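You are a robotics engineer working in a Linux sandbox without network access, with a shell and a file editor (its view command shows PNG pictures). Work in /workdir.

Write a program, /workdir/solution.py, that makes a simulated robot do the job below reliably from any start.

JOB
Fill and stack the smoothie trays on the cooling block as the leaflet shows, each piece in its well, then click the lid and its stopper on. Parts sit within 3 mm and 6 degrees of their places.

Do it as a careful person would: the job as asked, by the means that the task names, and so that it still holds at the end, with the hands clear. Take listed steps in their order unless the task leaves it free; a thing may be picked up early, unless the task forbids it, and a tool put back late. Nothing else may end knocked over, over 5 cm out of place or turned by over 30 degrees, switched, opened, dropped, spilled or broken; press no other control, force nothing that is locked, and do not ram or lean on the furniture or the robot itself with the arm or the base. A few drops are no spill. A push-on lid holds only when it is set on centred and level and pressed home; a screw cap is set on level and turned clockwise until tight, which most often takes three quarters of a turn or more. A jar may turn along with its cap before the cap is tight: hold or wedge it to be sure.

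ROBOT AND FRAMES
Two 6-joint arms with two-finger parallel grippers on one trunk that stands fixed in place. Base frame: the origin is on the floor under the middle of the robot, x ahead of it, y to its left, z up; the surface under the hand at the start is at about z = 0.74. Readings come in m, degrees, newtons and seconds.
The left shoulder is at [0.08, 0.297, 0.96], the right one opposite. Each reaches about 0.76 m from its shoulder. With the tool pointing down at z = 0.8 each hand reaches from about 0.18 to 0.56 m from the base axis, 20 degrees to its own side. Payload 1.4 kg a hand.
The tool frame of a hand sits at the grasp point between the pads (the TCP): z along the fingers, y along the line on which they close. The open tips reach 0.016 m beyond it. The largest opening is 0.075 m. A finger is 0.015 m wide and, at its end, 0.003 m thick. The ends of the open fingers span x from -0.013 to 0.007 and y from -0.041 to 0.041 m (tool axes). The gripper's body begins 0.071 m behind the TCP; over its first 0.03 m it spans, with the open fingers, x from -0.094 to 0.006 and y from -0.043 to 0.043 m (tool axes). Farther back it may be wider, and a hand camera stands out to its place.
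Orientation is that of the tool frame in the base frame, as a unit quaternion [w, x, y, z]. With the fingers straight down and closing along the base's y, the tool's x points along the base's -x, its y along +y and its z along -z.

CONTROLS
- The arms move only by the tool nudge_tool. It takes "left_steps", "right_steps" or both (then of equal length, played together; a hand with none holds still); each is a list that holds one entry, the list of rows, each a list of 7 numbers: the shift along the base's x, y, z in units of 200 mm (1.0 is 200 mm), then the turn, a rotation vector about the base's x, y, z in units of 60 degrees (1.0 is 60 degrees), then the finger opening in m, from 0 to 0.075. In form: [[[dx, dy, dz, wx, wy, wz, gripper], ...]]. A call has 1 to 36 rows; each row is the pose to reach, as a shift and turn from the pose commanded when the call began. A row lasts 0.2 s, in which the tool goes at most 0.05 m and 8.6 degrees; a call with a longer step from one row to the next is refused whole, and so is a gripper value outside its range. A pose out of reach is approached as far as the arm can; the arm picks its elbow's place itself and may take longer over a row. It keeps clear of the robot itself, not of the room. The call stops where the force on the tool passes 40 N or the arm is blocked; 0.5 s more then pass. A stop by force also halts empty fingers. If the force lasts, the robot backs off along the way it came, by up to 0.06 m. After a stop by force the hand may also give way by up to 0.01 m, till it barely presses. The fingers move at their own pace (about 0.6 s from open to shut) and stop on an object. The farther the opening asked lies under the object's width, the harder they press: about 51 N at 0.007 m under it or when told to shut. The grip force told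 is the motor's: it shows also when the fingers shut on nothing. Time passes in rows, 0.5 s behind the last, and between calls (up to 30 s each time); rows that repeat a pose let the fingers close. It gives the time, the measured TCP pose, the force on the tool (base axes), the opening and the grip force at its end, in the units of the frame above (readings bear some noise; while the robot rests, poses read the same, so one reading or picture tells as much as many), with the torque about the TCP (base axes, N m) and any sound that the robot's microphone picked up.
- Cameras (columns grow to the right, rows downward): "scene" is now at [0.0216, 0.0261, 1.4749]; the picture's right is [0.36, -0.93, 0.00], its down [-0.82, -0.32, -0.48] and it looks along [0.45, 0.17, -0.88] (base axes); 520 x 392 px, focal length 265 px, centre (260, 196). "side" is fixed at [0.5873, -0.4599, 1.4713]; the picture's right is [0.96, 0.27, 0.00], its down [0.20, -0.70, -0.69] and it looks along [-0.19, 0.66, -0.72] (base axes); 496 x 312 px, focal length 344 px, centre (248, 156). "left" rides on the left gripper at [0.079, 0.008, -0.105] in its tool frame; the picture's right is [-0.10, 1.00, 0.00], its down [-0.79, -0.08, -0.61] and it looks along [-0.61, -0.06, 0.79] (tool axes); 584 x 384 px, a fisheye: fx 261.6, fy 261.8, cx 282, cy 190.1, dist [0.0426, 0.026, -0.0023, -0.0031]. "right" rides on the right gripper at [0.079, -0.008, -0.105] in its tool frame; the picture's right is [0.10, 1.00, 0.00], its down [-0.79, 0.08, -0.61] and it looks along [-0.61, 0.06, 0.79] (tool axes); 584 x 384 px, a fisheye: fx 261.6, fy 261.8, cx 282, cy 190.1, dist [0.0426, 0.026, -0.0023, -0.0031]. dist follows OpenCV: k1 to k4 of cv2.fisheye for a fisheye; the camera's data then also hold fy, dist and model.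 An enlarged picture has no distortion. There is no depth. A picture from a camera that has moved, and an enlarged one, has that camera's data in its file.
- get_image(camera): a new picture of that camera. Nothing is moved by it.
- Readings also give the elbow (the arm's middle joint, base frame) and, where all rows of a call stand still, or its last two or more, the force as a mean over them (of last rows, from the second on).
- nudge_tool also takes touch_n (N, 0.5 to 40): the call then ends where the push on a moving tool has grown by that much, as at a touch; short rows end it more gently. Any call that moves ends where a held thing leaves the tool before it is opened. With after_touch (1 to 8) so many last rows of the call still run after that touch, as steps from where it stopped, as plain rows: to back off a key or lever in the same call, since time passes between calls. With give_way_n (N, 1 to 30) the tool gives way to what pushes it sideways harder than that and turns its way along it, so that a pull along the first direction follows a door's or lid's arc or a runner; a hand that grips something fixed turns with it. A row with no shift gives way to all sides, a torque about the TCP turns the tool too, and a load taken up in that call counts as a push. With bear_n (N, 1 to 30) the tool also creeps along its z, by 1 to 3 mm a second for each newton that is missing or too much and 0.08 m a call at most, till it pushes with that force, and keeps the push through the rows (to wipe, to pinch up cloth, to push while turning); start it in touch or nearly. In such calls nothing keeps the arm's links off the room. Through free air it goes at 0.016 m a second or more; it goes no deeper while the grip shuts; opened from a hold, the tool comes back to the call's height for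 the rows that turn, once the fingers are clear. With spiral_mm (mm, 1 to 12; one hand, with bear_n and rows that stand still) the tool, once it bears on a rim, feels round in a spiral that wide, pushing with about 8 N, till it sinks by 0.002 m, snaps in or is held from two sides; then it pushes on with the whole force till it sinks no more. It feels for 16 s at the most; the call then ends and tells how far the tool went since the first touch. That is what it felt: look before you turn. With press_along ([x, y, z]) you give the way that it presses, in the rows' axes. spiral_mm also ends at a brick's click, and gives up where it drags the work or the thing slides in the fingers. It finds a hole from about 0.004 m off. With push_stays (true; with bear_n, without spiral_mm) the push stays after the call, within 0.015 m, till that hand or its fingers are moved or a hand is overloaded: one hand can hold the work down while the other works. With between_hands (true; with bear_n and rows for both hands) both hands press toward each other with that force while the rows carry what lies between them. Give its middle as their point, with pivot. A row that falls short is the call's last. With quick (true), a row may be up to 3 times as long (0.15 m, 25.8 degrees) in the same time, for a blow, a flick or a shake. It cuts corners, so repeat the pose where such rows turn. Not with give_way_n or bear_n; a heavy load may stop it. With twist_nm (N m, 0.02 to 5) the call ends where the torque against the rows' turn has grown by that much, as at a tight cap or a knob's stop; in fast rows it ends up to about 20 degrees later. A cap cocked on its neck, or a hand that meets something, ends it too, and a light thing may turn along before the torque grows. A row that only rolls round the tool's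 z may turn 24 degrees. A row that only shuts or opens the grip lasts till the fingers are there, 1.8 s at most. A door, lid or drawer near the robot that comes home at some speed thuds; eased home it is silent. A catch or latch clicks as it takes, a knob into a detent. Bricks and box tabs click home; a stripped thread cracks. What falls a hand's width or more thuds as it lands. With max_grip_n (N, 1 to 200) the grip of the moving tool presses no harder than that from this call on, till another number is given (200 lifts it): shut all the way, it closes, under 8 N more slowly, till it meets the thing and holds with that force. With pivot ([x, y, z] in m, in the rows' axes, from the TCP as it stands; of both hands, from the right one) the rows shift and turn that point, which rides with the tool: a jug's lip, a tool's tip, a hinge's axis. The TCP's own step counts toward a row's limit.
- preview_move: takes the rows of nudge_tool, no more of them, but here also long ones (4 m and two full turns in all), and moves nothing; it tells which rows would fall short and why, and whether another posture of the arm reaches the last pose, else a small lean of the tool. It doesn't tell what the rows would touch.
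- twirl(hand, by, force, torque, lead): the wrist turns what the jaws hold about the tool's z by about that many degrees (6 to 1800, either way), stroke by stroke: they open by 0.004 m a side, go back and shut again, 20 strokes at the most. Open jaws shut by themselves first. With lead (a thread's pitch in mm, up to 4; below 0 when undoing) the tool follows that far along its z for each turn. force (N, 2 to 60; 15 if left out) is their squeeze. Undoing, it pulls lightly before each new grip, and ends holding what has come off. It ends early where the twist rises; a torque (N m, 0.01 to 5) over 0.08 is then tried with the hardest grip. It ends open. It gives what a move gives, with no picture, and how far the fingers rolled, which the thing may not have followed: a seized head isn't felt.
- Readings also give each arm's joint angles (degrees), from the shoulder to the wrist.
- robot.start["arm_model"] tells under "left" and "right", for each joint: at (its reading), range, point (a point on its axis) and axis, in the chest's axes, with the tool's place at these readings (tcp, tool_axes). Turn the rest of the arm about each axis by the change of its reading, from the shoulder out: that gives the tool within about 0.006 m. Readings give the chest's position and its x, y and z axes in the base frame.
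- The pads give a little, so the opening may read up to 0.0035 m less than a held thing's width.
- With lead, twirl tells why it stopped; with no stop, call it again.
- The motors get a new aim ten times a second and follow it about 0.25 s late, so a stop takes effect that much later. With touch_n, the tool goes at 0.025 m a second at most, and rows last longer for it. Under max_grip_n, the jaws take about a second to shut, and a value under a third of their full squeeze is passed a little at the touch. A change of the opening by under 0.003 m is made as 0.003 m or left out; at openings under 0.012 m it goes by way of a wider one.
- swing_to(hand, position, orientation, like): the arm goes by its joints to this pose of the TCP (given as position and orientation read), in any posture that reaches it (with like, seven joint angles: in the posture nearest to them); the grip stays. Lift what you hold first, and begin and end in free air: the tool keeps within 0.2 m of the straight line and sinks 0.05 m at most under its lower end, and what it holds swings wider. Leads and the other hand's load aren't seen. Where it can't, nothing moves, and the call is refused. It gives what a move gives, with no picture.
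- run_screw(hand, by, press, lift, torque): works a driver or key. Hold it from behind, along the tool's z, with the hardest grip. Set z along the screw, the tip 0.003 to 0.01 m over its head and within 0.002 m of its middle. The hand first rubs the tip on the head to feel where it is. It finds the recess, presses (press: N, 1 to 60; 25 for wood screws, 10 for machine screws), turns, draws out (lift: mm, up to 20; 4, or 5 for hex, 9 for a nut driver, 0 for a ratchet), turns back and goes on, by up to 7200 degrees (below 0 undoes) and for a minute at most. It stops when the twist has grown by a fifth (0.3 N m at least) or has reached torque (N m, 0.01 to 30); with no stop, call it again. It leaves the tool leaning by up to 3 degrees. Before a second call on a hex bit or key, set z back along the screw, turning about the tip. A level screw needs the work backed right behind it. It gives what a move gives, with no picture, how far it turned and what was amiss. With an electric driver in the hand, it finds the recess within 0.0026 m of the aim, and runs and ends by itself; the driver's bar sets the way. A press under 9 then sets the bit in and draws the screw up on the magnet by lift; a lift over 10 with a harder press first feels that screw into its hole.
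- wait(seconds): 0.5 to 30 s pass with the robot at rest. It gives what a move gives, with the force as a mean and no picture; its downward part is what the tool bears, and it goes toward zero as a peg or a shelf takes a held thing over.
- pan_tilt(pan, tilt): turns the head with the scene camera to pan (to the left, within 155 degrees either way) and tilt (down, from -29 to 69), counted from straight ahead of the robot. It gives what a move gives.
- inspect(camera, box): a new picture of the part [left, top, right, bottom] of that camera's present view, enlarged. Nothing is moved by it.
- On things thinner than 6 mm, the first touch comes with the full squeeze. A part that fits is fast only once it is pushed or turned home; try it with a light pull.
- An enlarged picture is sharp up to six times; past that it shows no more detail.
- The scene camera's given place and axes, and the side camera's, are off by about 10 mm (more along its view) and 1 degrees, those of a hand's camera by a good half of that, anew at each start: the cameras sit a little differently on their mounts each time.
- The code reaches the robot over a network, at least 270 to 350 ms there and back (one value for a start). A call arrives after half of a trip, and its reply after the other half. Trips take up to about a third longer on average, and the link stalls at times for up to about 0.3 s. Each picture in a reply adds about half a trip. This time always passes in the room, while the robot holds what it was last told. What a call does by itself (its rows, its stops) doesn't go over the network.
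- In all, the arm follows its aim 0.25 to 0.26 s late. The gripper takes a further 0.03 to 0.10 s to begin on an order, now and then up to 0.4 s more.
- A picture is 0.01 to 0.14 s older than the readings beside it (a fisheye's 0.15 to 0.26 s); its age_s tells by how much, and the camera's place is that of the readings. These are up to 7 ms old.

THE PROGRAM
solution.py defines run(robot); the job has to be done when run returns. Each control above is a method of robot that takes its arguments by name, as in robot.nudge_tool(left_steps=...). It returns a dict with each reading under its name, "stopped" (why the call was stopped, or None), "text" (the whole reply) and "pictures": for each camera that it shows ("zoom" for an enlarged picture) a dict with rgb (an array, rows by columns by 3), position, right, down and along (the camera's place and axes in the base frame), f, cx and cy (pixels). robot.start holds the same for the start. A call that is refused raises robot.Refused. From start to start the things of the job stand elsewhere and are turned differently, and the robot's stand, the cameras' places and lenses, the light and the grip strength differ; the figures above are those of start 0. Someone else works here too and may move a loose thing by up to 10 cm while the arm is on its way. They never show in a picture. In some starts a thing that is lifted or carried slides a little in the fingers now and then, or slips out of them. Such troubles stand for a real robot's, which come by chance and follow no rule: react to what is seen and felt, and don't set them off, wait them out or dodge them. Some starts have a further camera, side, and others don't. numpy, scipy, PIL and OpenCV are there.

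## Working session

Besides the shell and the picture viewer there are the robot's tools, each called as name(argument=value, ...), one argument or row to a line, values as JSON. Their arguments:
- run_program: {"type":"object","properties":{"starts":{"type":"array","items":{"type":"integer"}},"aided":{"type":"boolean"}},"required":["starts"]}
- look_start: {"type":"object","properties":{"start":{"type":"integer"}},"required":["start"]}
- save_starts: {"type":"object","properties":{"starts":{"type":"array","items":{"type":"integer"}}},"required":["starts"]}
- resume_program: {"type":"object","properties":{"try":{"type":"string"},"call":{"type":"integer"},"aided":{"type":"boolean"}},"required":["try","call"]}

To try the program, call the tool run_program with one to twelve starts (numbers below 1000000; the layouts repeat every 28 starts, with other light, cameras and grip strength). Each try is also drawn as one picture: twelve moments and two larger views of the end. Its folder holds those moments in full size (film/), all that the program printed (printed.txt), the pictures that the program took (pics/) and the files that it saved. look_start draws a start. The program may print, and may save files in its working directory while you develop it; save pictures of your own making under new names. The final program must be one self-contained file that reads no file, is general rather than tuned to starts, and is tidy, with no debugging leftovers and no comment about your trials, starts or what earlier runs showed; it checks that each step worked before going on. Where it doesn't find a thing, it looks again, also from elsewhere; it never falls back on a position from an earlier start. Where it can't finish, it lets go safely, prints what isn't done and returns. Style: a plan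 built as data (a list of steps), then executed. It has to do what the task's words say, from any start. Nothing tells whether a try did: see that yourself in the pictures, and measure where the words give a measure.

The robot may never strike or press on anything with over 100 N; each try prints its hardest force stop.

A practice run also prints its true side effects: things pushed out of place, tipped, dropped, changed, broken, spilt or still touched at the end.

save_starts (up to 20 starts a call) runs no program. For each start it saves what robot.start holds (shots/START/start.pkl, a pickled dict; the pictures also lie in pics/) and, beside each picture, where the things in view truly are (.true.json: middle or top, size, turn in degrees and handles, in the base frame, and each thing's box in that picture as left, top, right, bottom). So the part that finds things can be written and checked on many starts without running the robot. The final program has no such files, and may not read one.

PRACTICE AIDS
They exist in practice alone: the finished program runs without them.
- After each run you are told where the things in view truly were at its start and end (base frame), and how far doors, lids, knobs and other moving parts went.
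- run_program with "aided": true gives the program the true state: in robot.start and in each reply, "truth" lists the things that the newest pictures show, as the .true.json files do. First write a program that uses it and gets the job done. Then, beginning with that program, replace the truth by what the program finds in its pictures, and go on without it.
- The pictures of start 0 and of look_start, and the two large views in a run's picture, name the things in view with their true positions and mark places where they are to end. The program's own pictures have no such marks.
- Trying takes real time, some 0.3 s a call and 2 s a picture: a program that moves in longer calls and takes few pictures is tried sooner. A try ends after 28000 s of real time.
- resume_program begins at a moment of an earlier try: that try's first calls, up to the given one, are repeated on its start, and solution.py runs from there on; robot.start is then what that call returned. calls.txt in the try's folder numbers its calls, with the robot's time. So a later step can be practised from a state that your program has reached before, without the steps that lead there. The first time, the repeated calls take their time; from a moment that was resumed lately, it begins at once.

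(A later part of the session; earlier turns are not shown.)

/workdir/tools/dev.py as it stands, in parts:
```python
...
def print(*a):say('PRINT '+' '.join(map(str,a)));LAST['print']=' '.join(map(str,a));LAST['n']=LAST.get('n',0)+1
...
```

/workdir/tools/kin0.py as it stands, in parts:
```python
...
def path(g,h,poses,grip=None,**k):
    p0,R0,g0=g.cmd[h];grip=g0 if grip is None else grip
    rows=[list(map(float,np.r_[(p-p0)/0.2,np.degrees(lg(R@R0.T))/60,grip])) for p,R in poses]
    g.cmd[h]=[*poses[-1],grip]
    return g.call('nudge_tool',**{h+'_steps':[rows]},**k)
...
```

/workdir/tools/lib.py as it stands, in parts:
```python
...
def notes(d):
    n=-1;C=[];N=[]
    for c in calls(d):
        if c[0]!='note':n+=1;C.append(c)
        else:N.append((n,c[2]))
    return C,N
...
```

```bash
cd /workdir; cat src/y_steps.py; sed -n 1,421p src/f_room.py
```

```text
# ---------------------------------------------------------------- the plan

# What the leaflet shows in each tray's wells, from the bottom tray up.
FILLINGS = {
    "yellow tray": {"long 1": "date", "long 2": "date", "middle": "banana", "round 1": "banana", "round 2": "banana"},
    "green tray": {"long 1": "nut", "long 2": "nut", "middle": "apricot", "round 1": "banana", "round 2": "banana"},
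    "pink tray": {"long 1": "date", "long 2": "date", "middle": "banana", "round 1": "apricot", "round 2": "apricot"},
}
TRIES = 18


def make_plan():
    plan, below = [], "block"
    for tray, filling in FILLINGS.items():
        plan += [Step("stack", tray, below, None)] + [Step("fill", piece, tray, well) for well, piece in filling.items()]
        below = tray
    return plan + [Step("close", "lid", below, None), Step("plug", "stopper", "lid", None)]


def describe(step):
    return f"{step.part} in the {step.onto} ({step.well})" if step.well else f"{step.part} on the {step.onto}"


def carry_out(worker, plan):
    """Work through the plan, looking before every try at what is done. Returns the steps that are left."""
    todo, tries = plan, Counter()
    while todo and tries[todo[0]] <= TRIES:
        try:
            worker.recover()
            if not worker.ready:
                worker.get_ready()
            worker.survey()
            if not worker.held:
                todo = [step for step in plan if not worker.is_done(step, step not in todo)]
            if todo and not tries[todo[0]]:
                worker.start_afresh()
            if todo and tries[todo[0]] < TRIES:
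                worker.attempt(plan, todo)
        except (Setback, ValueError, worker.robot.Refused) as setback:
            print(f"{describe(todo[0])}: {setback}")
        tries.update(todo[:1])
    return todo


def run(robot):
    worker = Worker(robot)
    left = [describe(step) for step in carry_out(worker, make_plan())] + ["a level stack"] * worker.room.askew
    worker.leave()
    print("Not done: " + "; ".join(left) if left else "All steps are done.")

# ---------------------------------------------------------------- finding things

SURE, LIKELY = 0.42, 0.35
IN_A_WELL = freedom(0.004, 0.3, 10, 0.0003)

# The lid's single outline tells its distance poorly, so its height is taken from what it lies on or is held by.
LID_TOPS = (TABLE_Z + LID_HEIGHT, USUAL_TOP["lid"], USUAL_TOP["block"] + sum(RISE.values()))
KNOWN_HEIGHT = 0.00005


@dataclass(eq=False)
class Thing:
    """support: how well the pictures bear its pose out; 0 where the pose is only reckoned."""
    kind: str
    pose: np.ndarray
    support: float = 0.0

    @property
    def place(self):
        return self.pose[:3, 3]

    @property
    def middle(self):
        return transform(self.pose, SHAPES[self.kind].middle)


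def small_things(view, kinds, z, table_edge, expected=False):
    """The patches in a view that have the colour and about the outline of a small part with its middle at height z.

    A part that is expected there may be half hidden. Else the stopper has to stand alone, unlike a patch in a cloth's pattern.
    A patch counts for less if its outline is soft, as that of a shadow or of reflected light is.
    """
    height, width = view.hidden.shape
    pixels = np.stack(np.meshgrid(np.arange(width), np.arange(height)), -1)
    points, usable = view.on_plane(pixels, z), ~view.hidden & (view.on_plane(pixels, TABLE_Z)[..., 0] > table_edge)
    scale = view.scale(points[height // 2, width // 2])
    rgb = cv2.GaussianBlur(view.rgb, (0, 0), min(0.0013 * scale, 2.5))
    tone, window = chroma(rgb) - view.cast, np.ones((max(int(0.005 * scale) | 1, 3),) * 2, np.uint8)
    contrast = cv2.morphologyEx(np.log(rgb + 8), cv2.MORPH_GRADIENT, window).max(-1)
    rival = np.min([colour_distance(tone, colour) for colour in ("grey", "wood")], 0).clip(0, 1.7)
    found = []
    for kind in kinds:
        shape, clearing = SHAPES[kind], 0.022 if kind == "stopper" and not expected else 0.008
        like = (colour_distance(tone, shape.colour) < rival) & usable
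        density = cv2.GaussianBlur(like.astype(np.float32), (0, 0), 0.007 * scale)
        peaks = (density == ndimage.maximum_filter(density, int(0.025 * scale) | 1)) & (density > 0.4) & (density < 0.99)
        patch, outline = points[like], like & ~ndimage.binary_erosion(like)
        for centre in points[peaks]:
            for _ in range(3):
                near = patch[norm(patch - centre, axis=1) < 1.2 * shape.radius + 0.003]
                centre = near.mean(0) if len(near) else centre
            if len(near) < 10 or view.shows(view.project(around(centre, 0.012))).mean() < (0.55 if expected else 1):
                continue
            along = np.linalg.eigh(np.cov(near[:, :2].T))[1][:, 1]
            pose = level(centre - shape.middle, np.arctan2(along[1], along[0]))
            covered = view.cover(shape.solids, pose)
            nearby = (norm(patch - centre, axis=1) < shape.radius + clearing).sum()
            overlap = (covered & like).sum() / (nearby + (covered & ~like).sum() - 0.5 * expected * (covered & view.hidden).sum())
            steps = contrast[outline][norm(points[outline] - centre, axis=1) < 1.2 * shape.radius + 0.003]
            if overlap > 0.25 and len(steps):
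                found.append(Thing(kind, pose, overlap * min(np.percentile(steps, 15) / 0.13, 1)))
    return found


def distinct(things):
    kept = []
    for thing in sorted(things, key=support_of, reverse=True):
        if all(norm(thing.place - other.place) > 0.019 for other in kept):
            kept.append(thing)
    return kept


def drop_of(kind, poses):
    """How far a part's lowest point lies under its origin."""
    return -(poses[..., 2, :3] @ np.vstack(BODIES[kind]).T).min(-1)


def well_seat(tray_pose, well, kind):
    return tray_pose @ frame((*WELLS[well], WELL_FLOOR_Z + drop_of(kind, np.eye(4))))


def around(place, radius):
    return circle(radius, 0, count=12)[0] + place


def apart(kind, pose, other):
    """How far a part's outskirts move between two poses."""
    shift, spin = difference(pose, other)
    return norm(shift) + SHAPES[kind].radius * norm(spin)


def resting_pose(views, thing, floors, may_lie_flat):
    """Fit a small part, lying flat on one of the floors if the pictures allow that, else toppled or leaning."""
    kind, shape = thing.kind, SHAPES[thing.kind]

    def best(places, turns, floors, loose, reach):
        starts = [frame(views[0].on_plane(views[0].project(place), floor + drop_of(kind, axes) + axes[2, :3] @ shape.middle), axes[:3, :3])
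                  @ frame(-shape.middle) for place, axes, floor in product(places, turns, floors)]
        return max((fit(views, shape, start, loose, reach, slack=0.003) for start in starts), key=support_of)

    upright = turn(Z, yaw_of(thing.pose))
    flat = best([thing.middle], [upright], floors, freedom(0.01, 0.3, 20, 0.002 if kind == "stopper" else 0.0007), 0.008)
    if may_lie_flat and flat.support > (0.66 if len(floors) == 1 else 0.72):
        return flat
    places = [thing.middle, transform(flat.pose, shape.middle)]
    sides = [upright @ turn(Z, yaw * DEG) @ turn(X, tilt * DEG)
             for yaw, tilt in product(range(0, 360, 24 if kind in ROUND else 180), TOPPLED_REST[kind])]
    toppled = best(places, sides, [np.mean(floors)], freedom(0.005, 3, 15, 0.001 + np.std(floors)), 0.006)
    if not may_lie_flat:
        return toppled
    slopes = upright @ frame(axes=rotation([0 * X, *around(0, 25 * DEG)[::3]]))
    leaning = best(places[1:], [*slopes, thing.pose, toppled.pose], [min(floors) + 0.002], freedom(0.005, 12, 20, 0.003), 0.005)
    doubts = [(flat, 0), (toppled, 0.045), (leaning, 0.16 if len(floors) == 1 else 0.07)]
    return max(doubts, key=lambda entry: entry[0].support - entry[1])[0]


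def flat_pose(view, kind, guesses):
    """Fit the block, a tray or the lid from some rough poses that lie near each other, leaning if need be."""
    shape, near = SHAPES[kind], freedom(0.01, 3, 3, 0.015)
    found = max((fit([view], shape, guess, near, 0.008) for guess in guesses), key=support_of)
    for spin in around(0, 14 * DEG)[::3] @ guesses[0][:3, :3].T:
        if found.support < 0.55:
            leaning = fit([view], shape, moved(guesses[0], spin=spin), freedom(0.02, 10, 8), 0.02)
            found = max(found, leaning, key=support_of)
    for _ in range(2):
        found = max(found, fit([view], shape, found.pose, near, 0.008), key=support_of)
    for z in LID_TOPS if kind == "lid" else ():
        if np.abs(corner_heights(found.pose) - z).max() < 0.004:
            lying = level(view.on_plane(view.project(found.pose[:3, 3]), z), yaw_of(found.pose))
            return found._replace(pose=fit([view], shape, lying, freedom(0.002, 0.1, 1, KNOWN_HEIGHT), 0.003).pose)
    return found


def holder_in(view, board):
    """The stopper's wooden ring, told from the wooden board by its dark hole."""
    cell = 0.001
    rgb, points = from_above(view, board[:3, 3], 0.17, BOARD_Z + 0.008, cell)
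    radii = norm(np.mgrid[-13:14, -13:14], axis=0)
    ring = ((radii > 6.5) & (radii < 10.8)).astype(np.float32)
    match = np.pad(cv2.matchTemplate(rgb.mean(-1), ring, cv2.TM_CCOEFF_NORMED), 13)
    match *= cv2.blur(view.likeness(rgb, "wood"), (15, 15)) > 0.5
    best = np.unravel_index(match.argmax(), match.shape)
    return [Thing("holder", level(points[best] - 0.004 * Z), match[best])] if match[best] > 0.45 else []


def corner_heights(pose):
    return transform(pose, box((*-RIM_HALF, 0), (*RIM_HALF, 0)))[..., 2]


def nested(thing, base):
    """Whether a tray lies level in the rim of the part below it."""
    offset = inv(base.pose @ frame(RISE[thing.kind] * Z)) @ thing.pose
    return np.abs(corner_heights(offset)).max() < 0.0025 and norm(offset[:2, 3]) < 0.12


class Room:
    """What stands where on the table, as the head camera sees it."""

    def __init__(self, robot):
        self.robot, self.camera = robot, Camera(robot, "scene")
        self.things, self.stacked, self.block_top = [], ["block"], USUAL_TOP["block"]
        self.board, self.overview, self.stack_view = None, None, None
        self.misalignment, self.relays, self.phantoms = np.eye(4), [], []
        self.turn_head(*HEAD_POSES[0])

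    def turn_head(self, pan, tilt):
        self.robot.pan_tilt(pan=pan, tilt=tilt)
        self.head = camera_pose(self.robot.get_image(camera="scene")["pictures"]["scene"])

    @property
    def eye(self):
        return self.head @ self.misalignment

    def look(self, points):
        return self.camera.look(self.eye, points)

    def without_leaflet(self, view):
        """Blank out the leaflet in a view, since its pictures look like the parts."""
        view.hidden = view.cover(LEAFLET[3:], frame(self.board[:3, 3]))
        return view

    def without_walls(self, view, place):
        """Blank out those walls of the stack that stand between a view's camera and a place."""
        pose = self.top.pose
        eye, spot = transform(inv(pose), [view.pose[:3, 3], place])
        for axis, side in product((0, 1), (1, -1)):
            if (side * eye[axis] > RIM_HALF[axis]) != (side * spot[axis] > RIM_HALF[axis]):
                low = np.r_[-RIM_HALF, TABLE_Z - pose[2, 3]]
                low[axis] = RIM_HALF[axis] - WALL
                view.hidden |= view.cover([tile * [side, side, 1] for tile in tiles(low, (*RIM_HALF, 0.0015))], pose)
        return view

    def all(self, *kinds):
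        return [thing for thing in self.things if thing.kind in kinds]

    def the(self, kind):
        if not self.all(kind):
            raise Setback(f"the {kind} is not in sight")
        return self.all(kind)[0]

    @property
    def top(self):
        return self.the(self.stacked[-1])

    @property
    def stack_height(self):
        return self.block_top + sum(RISE[kind] for kind in self.stacked)

    @property
    def askew(self):
        """Whether the stack stands too high, as it does when one of its trays has been knocked out of the rim below."""
        return any(corner_heights(top.pose).max() > self.stack_height + 0.003 for top in self.all(self.stacked[-1]))

    @property
    def covered(self):
        """Whether a tray or the lid lies on the stack without being part of it."""
        return any(self.on_stack(flat) for flat in self.all(*RISE) if flat is not self.top)

    def level_camera(self):
        """Correct the camera's height and tilt so that the rims lie level at their known heights."""
        rims = self.all("block", *TRAYS)
        corners = transform(np.array([rim.pose for rim in rims]), box((*-RIM_HALF, 0), (*RIM_HALF, 0)))
        heights = np.array([[USUAL_TOP[rim.kind]] for rim in rims])

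        def correction(values):
            return moved(self.eye, values[0] * Z, (*values[1:], 0)) @ inv(self.eye)

        def errors(values):
            return (transform(correction(values), corners)[..., 2] - heights).ravel() / 0.0005

        values = np.zeros(3)
        for loss in ("soft_l1", "cauchy"):
            values = least_squares(errors, values, loss=loss, x_scale=0.01).x
        self.misalignment = inv(self.head) @ correction(values) @ self.eye
        self.things = []

    def flat_guesses(self, kind, view):
        """Rough poses for the block, a tray or the lid, the likeliest first."""
        shape, stack_z = SHAPES[kind], USUAL_TOP["block"] + sum(RISE[part] for part in {kind, *self.stacked})
        guesses = [thing.pose for thing in self.all(kind)]
        if kind == "lid":
            guesses += [pose for top in self.all(self.stacked[-1]) for pose in lid_guesses(view, top.place, 0.22, stack_z)]
            guesses += [] if kind in self.stacked else lid_guesses(view, (0.45, 0.1), 0.5, USUAL_TOP[kind])
        else:
            depth = BLOCK_HEIGHT if kind == "block" else TRAY_HEIGHT
            for z in {stack_z} if kind in self.stacked else {stack_z, USUAL_TOP[kind]}:
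                guesses += [match_box(view, pixels, z, depth)[0] for pixels in blobs(view.mask(shape.colour))[:2]]

        def merit(found):
            return found.support * view.shows(view.project(samples(view, shape, found.pose)[0])).mean()

        rough = [fit([view], shape, guess, freedom(0.01, 1.5, 5, 0.006), 0.012) for guess in guesses]
        return [found.pose for found in sorted(rough, key=merit, reverse=True) if merit(found) > 0.1]

    def find_flat(self, kind, view):
        """Find the block, a tray or the lid in a view, and refine it in a closer one unless it stands as before."""
        known = self.all(kind)
        if known and known[0].support:
            again = fit([view], SHAPES[kind], known[0].pose, freedom(0.003, 0.1, 2, 0.0003), 0.004)
            if again.support > 0.3 and apart(kind, again.pose, known[0].pose) < 0.0015:
                return known
        guesses = self.flat_guesses(kind, view)
        for guess in guesses[:2]:
            close = self.without_leaflet(self.look(around(guess[:3, 3], 0.125)))
            found = flat_pose(close, kind, [guess] + [other for other in guesses if 0 < norm((other - guess)[:3, 3]) < 0.02])
            if found.support > 0.4:
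                half_turn = any(found.pose[:3, 0] @ thing.pose[:3, 0] < 0 for thing in known)
                return [Thing(kind, found.pose @ turn(Z, np.pi * half_turn), found.support)]
        return []

    def find_board(self):
        """Find the board that holds the pieces."""
        rgb, points = from_above(self.overview, (0.5, 0.0), 0.45, BOARD_Z, 0.003)
        wood = ndimage.binary_closing(self.overview.likeness(rgb, "wood") > 0.5)
        patches = [patch for patch in blobs(wood) if len(patch) > 2000]
        if patches:
            patch = min(patches, key=lambda patch: patch[:, 1].mean())
            centre, sides, degrees = cv2.minAreaRect(points[patch[:, 1], patch[:, 0], :2].astype(np.float32))
            if self.board is None or norm(np.sort(sides)[::-1] - 2 * BOARD_HALF) < 0.012:
                self.board = level((*centre, BOARD_Z), (degrees + 90 * (sides[0] < sides[1])) * DEG)
        if self.board is None:
            raise Setback("the board with the pieces is not in sight")

    @property
    def boards(self):
        """The poses and half sizes of the pieces' board and of the trays' board beside it."""
        return [(self.board, BOARD_HALF), (moved(self.board, TRAY_BOARD_OFFSET), TRAY_BOARD_HALF)]

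    @property
    def table_edge(self):
        return self.board[0, 3] - BOARD_HALF[0] - BOARD_TO_TABLE_EDGE

    def floors(self, place):
        """The heights of the surfaces that a small part at this place may rest on."""
        heights = [TABLE_Z]
        slabs = [(pose, half, 0) for pose, half in self.boards]
        slabs += [(thing.pose, RIM_HALF, FLOOR_Z[thing.kind]) for thing in self.all(*FLOOR_Z)]
        slabs += [(lid.pose, -0.015, KNOB_HEIGHT - 0.003) for lid in self.all("lid")]
        for pose, half, floor in slabs:
            local = transform(inv(pose), place)[:2]
            inside = (half - np.abs(local)).min()
            if inside > -0.035:
                heights = heights * int(inside < 0.015) + [transform(pose, (*local, floor))[2]]
        return [height for height in heights if abs(height + 0.01 - place[2]) < 0.035] or heights

    def top_up(self, pose):
        """Of a piece's two look-alike poses the one whose top faces up or, if it is toppled, the way that it fell."""
        fall = self.board[:3, :2] @ (transform(inv(self.board), pose[:3, 3])[:2] / BOARD_HALF) ** 5
        for place, way in self.relays:
            fall = way if norm(place - pose[:3, 3]) < 0.03 else fall
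        return pose @ turn(X, np.pi * (pose[:3, 2] @ (fall if tilt_of(pose) > TOPPLED else Z) < 0))

    def find_small(self, view, expected=False):
        """The small parts in a view, other than those on the stack; less is made of one that a hand looked for in vain."""
        top, hidden = self.top, view.hidden
        view.hidden = (hidden | view.cover(LEAFLET[int(expected):], frame(self.board[:3, 3]))
                       | view.cover([box((*-RIM_HALF - 0.002, TABLE_Z - top.place[2]), (*RIM_HALF + 0.002, 0))], top.pose))
        found, view.hidden = small_things(view, SMALL, BOARD_Z + 0.008, self.table_edge, expected), hidden
        for thing in found:
            height = np.mean(self.floors(thing.place)).clip(0, BOARD_Z + LID_HEIGHT) + drop_of(thing.kind, thing.pose)
            thing.pose[:3, 3] = view.on_plane(view.project(thing.place), height)
            in_vain = sum(kind == thing.kind and norm(place - thing.place) < 0.025 for kind, place in self.phantoms)
            thing.support -= max(thing.support - LIKELY, 0) * (1 - 0.35 ** in_vain)
        return found

    def spotted(self, view, thing):
        """How far from its supposed place a view shows a small part, if it shows it near there."""
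        found = small_things(view, [thing.kind], thing.middle[2], self.table_edge, expected=True)
        near = [other for other in found if norm(other.middle - thing.middle) < 0.021]
        return distinct(near)[0].middle - thing.middle if near else None

    def find_on_stack(self, view):
        """The pose of the stack's top in a view, and the small parts on it: those in a well, and any that show beside them."""
        top, found = self.top, []
        again = fit([view], SHAPES[top.kind], top.pose, freedom(0.003, 1, 2, KNOWN_HEIGHT if top.kind == "lid" else None), 0.004)
        pose = again.pose if again.support > 0.25 else top.pose
        view.hidden = hidden = view.hidden | ~view.cover([box((*-RIM_HALF + WALL, 0), (*RIM_HALF - WALL, 0))], pose)
        for well in WELLS if top.kind in TRAYS else ():
            middle = transform(pose, around((*WELLS[well], WELL_FLOOR_Z + 0.012), 0.005))
            kind = min(PIECES, key=lambda kind: np.median(view.unlikeness(view.sample(view.project(middle)[None]), kind)))
            piece = fit([view], SHAPES[kind], well_seat(pose, well, kind), IN_A_WELL, 0.005)
            if piece.support > LIKELY and well.startswith("long") == (kind in LONG):
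                found.append(Thing(kind, piece.pose, 1 + piece.support))
        seated = view.cover([transform(thing.pose, 1.12 * BODIES[thing.kind][0]) for thing in found])
        view.hidden, kinds = hidden | seated, {"block": (), "lid": ("stopper",)}.get(top.kind, PIECES)
        found += small_things(view, kinds, pose[2, 3] + FLOOR_Z[top.kind] + 0.009, self.table_edge, expected=True)
        view.hidden = hidden
        return pose, found

    def on_stack(self, thing):
        local = transform(inv(self.top.pose), thing.place)
        return (np.abs(local[:2]) < RIM_HALF).all() and local[2] > WELL_FLOOR_Z

    def sits(self, kind, seat, leeway=1.0):
        """Whether a piece of this kind lies flat in its seat on top of the stack; in doubt a closer look decides."""
        def fits(view):
            found = fit([view], SHAPES[kind], seat, IN_A_WELL, 0.005)
            shift, spin = np.divide(difference(found.pose, seat), leeway)
            return found.support > 0.38 / leeway and norm(shift) < 0.0021 and (kind in ROUND or abs(spin[2]) < 8 * DEG)

        there = any(norm(thing.place - seat[:3, 3]) < 0.012 for thing in self.all(kind))
        return there and (fits(self.stack_view) or fits(self.look(around(seat[:3, 3], 0.03))))

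    def follow_stack(self):
        """Find the top of the stack again, and move along with it what is known to lie on it."""
        top = self.top
        for found in self.find_flat(top.kind, self.look(around(top.place, 0.25))):
            motion, top.support = found.pose @ inv(top.pose), found.support
            for thing in list(filter(self.on_stack, self.things)):
                thing.pose = motion @ thing.pose

    def survey_flats(self, clicked=()):
        """With the arms out of the way, find the trays, the lid and the stack's top. A tray that stands askew has to come off again."""
        view = self.overview = self.look(box((0.24, -0.4, TABLE_Z), (0.75, 0.84, BOARD_Z + TRAY_HEIGHT)))
        if self.board is None:
            pixels = view.project(TABLE_FRONT)
            view.cast = self.camera.cast = commonest_tone(chroma(view.sample(pixels[None])[0][view.shows(pixels)]), view.cast)
        self.find_board()
        self.without_leaflet(view)
        flats = [thing for kind in RISE if kind not in self.stacked for thing in self.find_flat(kind, view)]
        top = [Thing(thing.kind, thing.pose) for thing in self.all(self.stacked[-1])]
        over = [thing for thing, base in product(flats, top) if norm(thing.place - base.place) < 0.1]
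        if over and (nested(over[0], top[0]) if over[0].kind in TRAYS else over[0].kind in clicked):
            self.stacked.append(over[0].kind)
            self.things = flats
        else:
            self.things = flats + (top if over else self.find_flat(self.stacked[-1], view) or top)
        for block in self.all("block"):
            self.block_top = corner_heights(block.pose).max()
        if self.stacked[-1] in TRAYS and self.askew and not self.covered:
            upper = self.the(self.stacked.pop())
            self.things.append(Thing(self.stacked[-1], level((*upper.place[:2], self.stack_height), yaw_of(upper.pose))))

    def survey_small(self):
        """Find the pieces, the stopper and its holder: on the board, and wherever else one seems to lie."""
        found = [thing for thing in distinct(self.find_small(self.overview)) if thing.support > LIKELY]
        views = [self.look(box((-0.13, -0.2, 0), (0.13, 0.2, 0)) + self.board[:3, 3] + ahead * X) for ahead in (-0.09, 0.11)]
        holders = [holder for view in views for holder in holder_in(view, self.board)]
        for place in [thing.place for thing in found] + [place for place, _ in self.relays[-1:]]:
            if not any(view.shows(view.project(around(place, 0.02))).all() for view in views):
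                views.append(self.look(around(place, 0.13)))
        for thing in found:
            thing.support *= 0.6
        self.stack_view = self.look(around(self.top.place - 0.01 * Z, 0.115))
        self.top.pose, on_stack = self.find_on_stack(self.stack_view)
        found += holders + [thing for view in views for thing in self.find_small(view)] + on_stack
        self.things += distinct([thing for thing in found if thing.support > LIKELY])

    def search(self, kind):
        """Look for a part all over the table, patch by patch and with the head turned other ways."""
        best = []
        for pan, tilt in HEAD_POSES[::-1]:
            self.turn_head(pan, tilt)
            found = []
            for left, top in product((0, 150, 300), (30, 180)) if kind in SMALL else ():
                found += self.find_small(self.camera.enlarge(self.eye, (left, top, left + 220, top + 166)))
            if kind not in SMALL:
                found += self.find_flat(kind, self.without_leaflet(self.camera.enlarge(self.eye, (0, 0, 520, 392))))
            best = distinct([thing for thing in found if thing.kind == kind and thing.support > SURE])[:1] or best
        return best
```

```bash
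cd /workdir; tools/r <<'E'
from t19 import *
import glob
R={}
for d in sorted(glob.glob('/workdir/runs/068_*')):
    C,N=notes(d)
    for n,k in N:
        if 'trial' in k:
            rows,press,sg,tr,q=k['trial']
            R.setdefault((rows,press),[]).append((np.nanmean(norm(q,axis=1)),np.nanmax(norm(q,axis=1))))
for k,v in sorted(R.items()):print(k,np.round(np.array(v).T,1).tolist())
E
cat tools/t60.py; cat tools/t62.py; ls start0/pics
```

```text
(5, 0) [[0.1, 0.1, 0.4, 0.7, 0.3, 0.1], [0.3, 0.1, 0.5, 1.6, 0.7, 0.2]]
(5, 14) [[1.9, 0.2, 0.2, 1.1, 0.7], [5.1, 0.2, 0.6, 1.5, 1.2]]
(12, 0) [[0.3, 0.1, 0.1, 0.4, 0.7, 0.1], [0.4, 0.2, 0.2, 1.1, 0.9, 0.2]]
(25, 0) [[0.2, 1.2, 1.4, 0.5, 0.1, 0.5], [0.7, 2.4, 2.6, 1.6, 0.4, 0.7]]
(25, 14) [[1.6, 0.6, 0.5, 1.4, 1.8], [5.3, 1.0, 1.7, 2.3, 3.4]]
from t19 import *
import os
def strict(d):
    """errors of every part from its place, counted from the block and from its own tray (last truth seen)"""
    C,N=notes(d);fl={};rel={}
    for c in C:
        T=c[2].get('truth') or []
        now={t['name'].split()[0]:t for t in T if t['size'][0]>.15}
        if 'cooling' not in now:continue
        B=level(now['cooling']['centre'],now['cooling']['yaw']*DEG)
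        for i,tr in enumerate(TRAYS):
            t=now.get(tr.split()[0])
            if not t:continue
            l=transform(inv(B),t['centre'])-[0,0,.028+.031*i]
            if norm(l)>.008:continue
            fl[tr]=l*1e3;P=level(t['centre'],t['yaw']*DEG)
            for wl,kind in FILLINGS[tr].items():
                for p in T:
                    s=np.array([*WELLS[wl],-.001 if kind=='banana' else -.003])
                    e=transform(inv(P),p['centre'])-s
                    if kind in p['name'] and norm(e)<.012:
                        flip=np.array([1,1,1]) if np.cos((t['yaw']-now['cooling']['yaw'])*DEG)>0 else np.array([-1,-1,1])
                        rel[tr,wl]=(norm(e)*1e3,norm(transform(inv(B),p['centre'])-s*flip-[0,0,.028+.031*i])*1e3)
    return fl,rel
if __name__=='__main__':
  for r in sys.argv[1:]:
    for p in sorted(glob.glob(f'runs/{r}_*')):
        d=os.path.basename(p);fl,rel=strict(d);R=np.array(list(rel.values())).reshape(-1,2)
        print(d,*[v[:2].round(1) for v in fl.values()],len(R),'own',np.median(R[:,0]).round(1),R[:,0].max().round(1),'block',np.median(R[:,1]).round(1),R[:,1].max().round(1),(R[:,1]>3).sum())
from t19 import *
import os,re
from collections import defaultdict
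def snap(C,n):
    for m in range(n,n-4,-1):
        T=C[m][2].get('truth')
        if T:
            S={t['name'][0]:np.array(t['centre'])*1e3 for t in T if t['size'][0]>.15}
            return S,{i:np.array(t['centre'])*1e3 for i,t in enumerate(T) if t['size'][0]<.05},len(T)
def phases(d,kind):
    C,N=notes(d);M=[(n,k) for n,k in N if 'msg' in k];out=[]
    for i,(n,k) in enumerate(M):
        if k['msg'].startswith('carried') and k['state']['held'][1]==kind and k['state']['held'][-1] is not None:
            seq=[]
            for m,q in M[i+1:]:
                if q['msg'].startswith(('survey','PRINT')):seq.append((m,'end'));break
                if q['msg'].startswith(('lowered','push','press')):seq.append((m,q['msg']))
            P=[x for x in seq if x[1].startswith('push')];L=[x for x in seq if x[1].startswith('lowered')]
            if len(P)<3:continue
            o=unit(np.array([float(v) for v in re.findall(r'-?[\d.]+',P[0][1])[:2]]+[0]))
            marks=[('',L[0][0]),('dip',L[1][0]),('side',L[2][0]),('draw',P[0][0]),('level',P[1][0])]+([('press',P[-2][0])] if kind=='lid' else [])+[('unload',P[-1][0])]+([('ease',L[-1][0])] if kind!='lid' else [])+[('release',seq[-1][0])]
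            out.append((o,[(a,snap(C,m)) for a,m in marks]))
    return out
if __name__=='__main__':
  for kind,below,z in (('lid','p',835),('pink tray','g',805)):
    res=defaultdict(list)
    for p in [p for a in sys.argv[1:] for p in sorted(glob.glob(f'runs/{a}_*'))]:
        for o,ph in phases(os.path.basename(p),kind):
            for (_,a),(name,b) in zip(ph,ph[1:]):
                if not a or not b or a[2]!=b[2] or below not in a[0]:continue
                dp=[b[1][i]-v for i,v in a[1].items() if z<v[2]<z+15 and i in b[1]]
                dt=b[0][below]-a[0][below]
                if dp:rel=np.mean(dp,0)-dt;res[name].append([*[(b[0][k]-a[0][k])@o if k in a[0] and k in b[0] else 0 for k in 'cygp'],rel@o,rel@np.cross(Z,o)])
    print(kind,'columns: block yellow green pink | pieces rel along, across')
    for k,v in res.items():print(f'{k:8}',len(v),np.mean(v,0).round(2),'sd',np.std(v,0).round(1))
000_left.json
000_left.png
000_right.json
000_right.png
000_scene.json
000_scene.png
000_side.json
000_side.png
```

```bash
cd /workdir; cat tools/dev.py | cut -c1-220; tools/r tools/t62.py 065 066 058
```

```text
# ---- development tracing (never part of the final file)
import sys as _sys
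_MD=np.r_[[1e3]*3,[1/DEG]*3]
def _f(v,k=1):return '['+' '.join(f'{x:.{k}f}' for x in np.ravel(v))+']'
def _d(a,b):return _f(np.concatenate(difference(a,b))*_MD)
def _p(p):return f'{_f(p[:3,3]*1e3)} yaw {yaw_of(p)/DEG:.0f} tilt {np.arccos(np.clip(p[2,2],-1,1))/DEG:.1f}'
def say(msg,**k):Rec.me.note('log',msg=msg,cpu=time.process_time(),**k)
def _wrap(cls,name,after=None,before=None):
    f=getattr(cls,name)
    def g(s,*a,**k):
        b=before(s,*a,**k) if before else None
        r=f(s,*a,**k)
        if after:after(s,r,b,*a,**k)
        return r
    setattr(cls,name,g)
_fit=fit;LAST={}
def fit(views,shape,start,*a,**k):
    r=_fit(views,shape,start,*a,**k);who=_sys._getframe(1).f_code.co_name;LAST[who]=(r,start)
    if who in('sight','check_hold','watch_hold','nest','calibrate','sight_hole'):say(f'{who} {shape.colour} sup {r.support:.2f} d {_d(r.pose,start)}',who=who,view=(views[0].pose,views[0].cast),start=start,pose=r.pose,col
    return r
_rp=resting_pose
def resting_pose(views,thing,floors,*a,**k):
    r=_rp(views,thing,floors,*a,**k);say(f'resting {thing.kind} sup {r.support:.2f} {_p(r.pose)} floors {_f(floors,3)}',who='resting',views=[(v.pose,v.cast,v.n) for v in views],start=thing.pose.copy(),pose=r.pose,kind=th
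_wrap(Camera,'enlarge',lambda s,r,b,*a:setattr(r,'n',Rec.me.n))
def state(w):
    r=w.room;g=w.held
    return dict(arms=[(a.calibration.values,a.calibration.covariance,a.calibration.mount,a.camera.cast,a.aim,a.links,a.opening) for a in w.arms],room={k:v for k,v in r.__dict__.items() if k in('block_top','stacked','boar
def _survey(w,r,b):say('survey '+'/'.join(k[0] for k in w.room.stacked)+' '+' '.join(f'{k[:3]}{len(w.room.all(k))}' for k in BODIES if w.room.all(k)),state=state(w),who='survey',stack_view=w.room.stack_view.n)
_wrap(Worker,'survey',_survey)
_wrap(Worker,'attempt',before=lambda w,plan,todo:say(f'=== {describe(todo[0])}',state=state(w),step=tuple(todo[0])))
def _g(g):return f'{g.arm.side} {g.thing.kind} at {_p(g.thing.pose)} cost {g.cost:.1f} w {g.width} lean {tilt_of(g.pose)/DEG:.0f} on {g.onward and round(g.onward,1)}'
_wrap(Worker,'choose',lambda w,g,b,*a:say('choose '+_g(g)))
_wrap(Worker,'approach',lambda w,g,b,*a:say('approach '+_g(g)))
_wrap(Worker,'carry',lambda w,r,b,*a:say(f'carried to {_p(r)} lean {tilt_of(r@w.held.hold)/DEG:.0f}',state=state(w),goal=r))
_wrap(Worker,'lower',lambda w,r,b,goal,h,*a,**k:say(f'lowered h {h*1e3:.1f} miss {r*1e3:.1f} off {_d(w.held.arm.tool@inv(w.held.hold),goal)}',state=state(w),goal=goal))
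_wrap(Arm,'settle',lambda s,r,b,t,p,tol,*a,**k:say(f'settle {Rec.me.n-b} calls miss {r*1e3:.1f}/{tol*1e3:.1f} off {_d(s.tool@frame(p),t@frame(p))}',who='settle',calls=Rec.me.n-b,miss=r,tol=tol),lambda *a,**k:Rec.me.n)
_wrap(Arm,'shut',lambda s,r,b,*a:say(f'shut gap {s.gap*1e3:.1f} force {s.grip_force}'))
_n=nested
def nested(t,b):r=_n(t,b);say(f'nested {r} {t.kind} d {_d(t.pose,b.pose@frame(RISE[t.kind]*Z))}');return r
_wrap(Arm,'press',lambda s,r,b,*a:say(f'press {s.clicked} calls {Rec.me.n-b}'),lambda *a:Rec.me.n)
def _sits(s,r,b,kind,seat,*a):
    f=LAST.pop('fits',None)
    if f:say(f'sits {kind} {r} sup {f[0].support:.2f} d {_d(f[0].pose,seat)}',who='sits',kind=kind,seat=seat,pose=f[0].pose,sup=f[0].support,ok=r,quiet=1)
_wrap(Room,'sits',_sits)
_print=print
def print(*a):say('PRINT '+' '.join(map(str,a)));LAST['print']=' '.join(map(str,a));LAST['n']=LAST.get('n',0)+1
def restore(robot,d,call):
    """Rebuild a Worker from the last state note at or before a call of an earlier try."""
    f=open(f'/workdir/runs/{d}/calls.pkl','rb');n=-1;first=None
    while n<=call:
        try:c=pickle.load(f)
        except EOFError:break
        first=first or c[2]
        if c[0]!='note':n+=1
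        elif 'state' in c[2]:note=c[2]
    st=note['state'];robot.start=dict(robot.start,pictures={k:{**p,'rgb':cv2.imdecode(p['rgb'],1)} for k,p in first['pictures'].items()})
    w=Worker(robot);w.ready=True;w.step=st.get('step') and Step(*st['step']);w.clicked=st['clicked'];w.room.__dict__.update(st['room']);w.room.camera.cast=st['cast'];w.room.things=[Thing(*t) for t in st['things']]
    for a,v in zip(w.arms,st['arms']):a.calibration.values,a.calibration.covariance,a.calibration.mount,a.camera.cast,a.aim,a.links,a.opening=v;a.anchored=True
    if st['held']:side,kind,tp,*rest=st['held'];w.held=Grasp(0,w.arms[side=='right'],Thing(kind,tp),*rest)
    return w,note
_run=run
def run(robot):
    robot=Rec(robot)
    try:(globals().get('experiment') or _run)(robot)
    except Exception:print(traceback.format_exc()[-900:])
    _print('cpu',round(time.process_time()),'prints',LAST.get('n'),LAST.get('print','')[:70])
_wrap(Arm,'push',lambda s,r,b,j,p,F:say(f'push {_f(F)} moved {_d(s.tool@frame(p),b@frame(p))}'),lambda s,*a:s.tool)
lid columns: block yellow green pink | pieces rel along, across
dip      19 [ 0.    0.    0.    0.   -0.01  0.01] sd [0.  0.  0.  0.  0.1 0.1]
side     19 [0.   0.   0.   0.15 0.04 0.09] sd [0.  0.  0.  0.4 0.2 0.3]
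draw     19 [ 0.    0.06  0.48  0.89 -0.02  0.14] sd [0.  0.2 0.8 0.7 0.4 0.4]
level    19 [ 0.    0.49  0.78  0.89  0.31 -0.09] sd [0.  0.7 0.9 0.9 0.7 0.7]
press    19 [ 0.03  0.03 -0.08  0.08  0.07 -0.02] sd [0.1 0.4 0.5 0.4 0.3 0.3]
unload   19 [ 0.    0.04  0.04 -0.12 -0.05 -0.04] sd [0.  0.2 0.3 0.3 0.3 0.2]
release  19 [ 0.    0.03 -0.    0.11 -0.04 -0.03] sd [0.  0.1 0.2 0.5 0.1 0.1]
pink tray columns: block yellow green pink | pieces rel along, across
dip      24 [ 0.    0.    0.03 -1.11  0.01 -0.06] sd [0.  0.  0.1 1.3 0.  0.3]
side     24 [ 0.    0.    0.12  4.26 -0.03  0.02] sd [0.  0.  0.3 1.  0.2 0.2]
draw     24 [ 0.    0.19  0.86  1.49 -0.16  0.08] sd [0.  0.4 0.7 1.  0.5 0.5]
level    24 [0.   0.24 0.43 0.27 0.12 0.05] sd [0.  0.7 0.8 0.8 0.5 0.4]
unload   24 [ 0.03  0.01  0.   -0.   -0.05  0.03] sd [0.2 0.2 0.  0.2 0.2 0.1]
ease     24 [ 0.   -0.07  0.   -1.11 -0.04  0.02] sd [0.  0.2 0.  0.8 0.2 0.1]
release  24 [ 0.    0.   -0.03 -0.32  0.03  0.03] sd [0.  0.  0.1 1.1 0.1 0.1]
```

```bash
cd /workdir; tools/r <<'E'
from t19 import *
import glob,re,os
from collections import Counter
cnt=Counter()
for r in ('056','057','058','065','066'):
  for p in sorted(glob.glob(f'runs/{r}_*')):
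    d=os.path.basename(p)
    C,N=notes(d)
    for n,c in enumerate(C):
        if 'snap' in str(c[2].get('heard')) or 'click' in str(c[2].get('heard')):
            m=[k['msg'] for q,k in N if 'msg' in k and q>=n and k['msg'].startswith('push')][:1]
            held=[k['state']['held'] for q,k in N if 'state' in k and q<=n][-1]
            if m and held: cnt[held[1],re.findall(r'-?[\d.]+',m[0])[2]]+=1
print(sorted(cnt.items()))
for d in ('068_start478','068_start484','068_start550'):
    C,N=notes(d);print(d,[n for n,k in N if k.get('msg','').startswith('LID HELD')])
E
```

```text
[(('lid', '-14.0'), 4), (('lid', '-20.0'), 11), (('lid', '-26.0'), 20), (('stopper', '-14.0'), 11), (('stopper', '-20.0'), 12), (('stopper', '-26.0'), 11), (('stopper', '-37.0'), 1)]
068_start478 [550]
068_start484 [450]
068_start550 [501]
```

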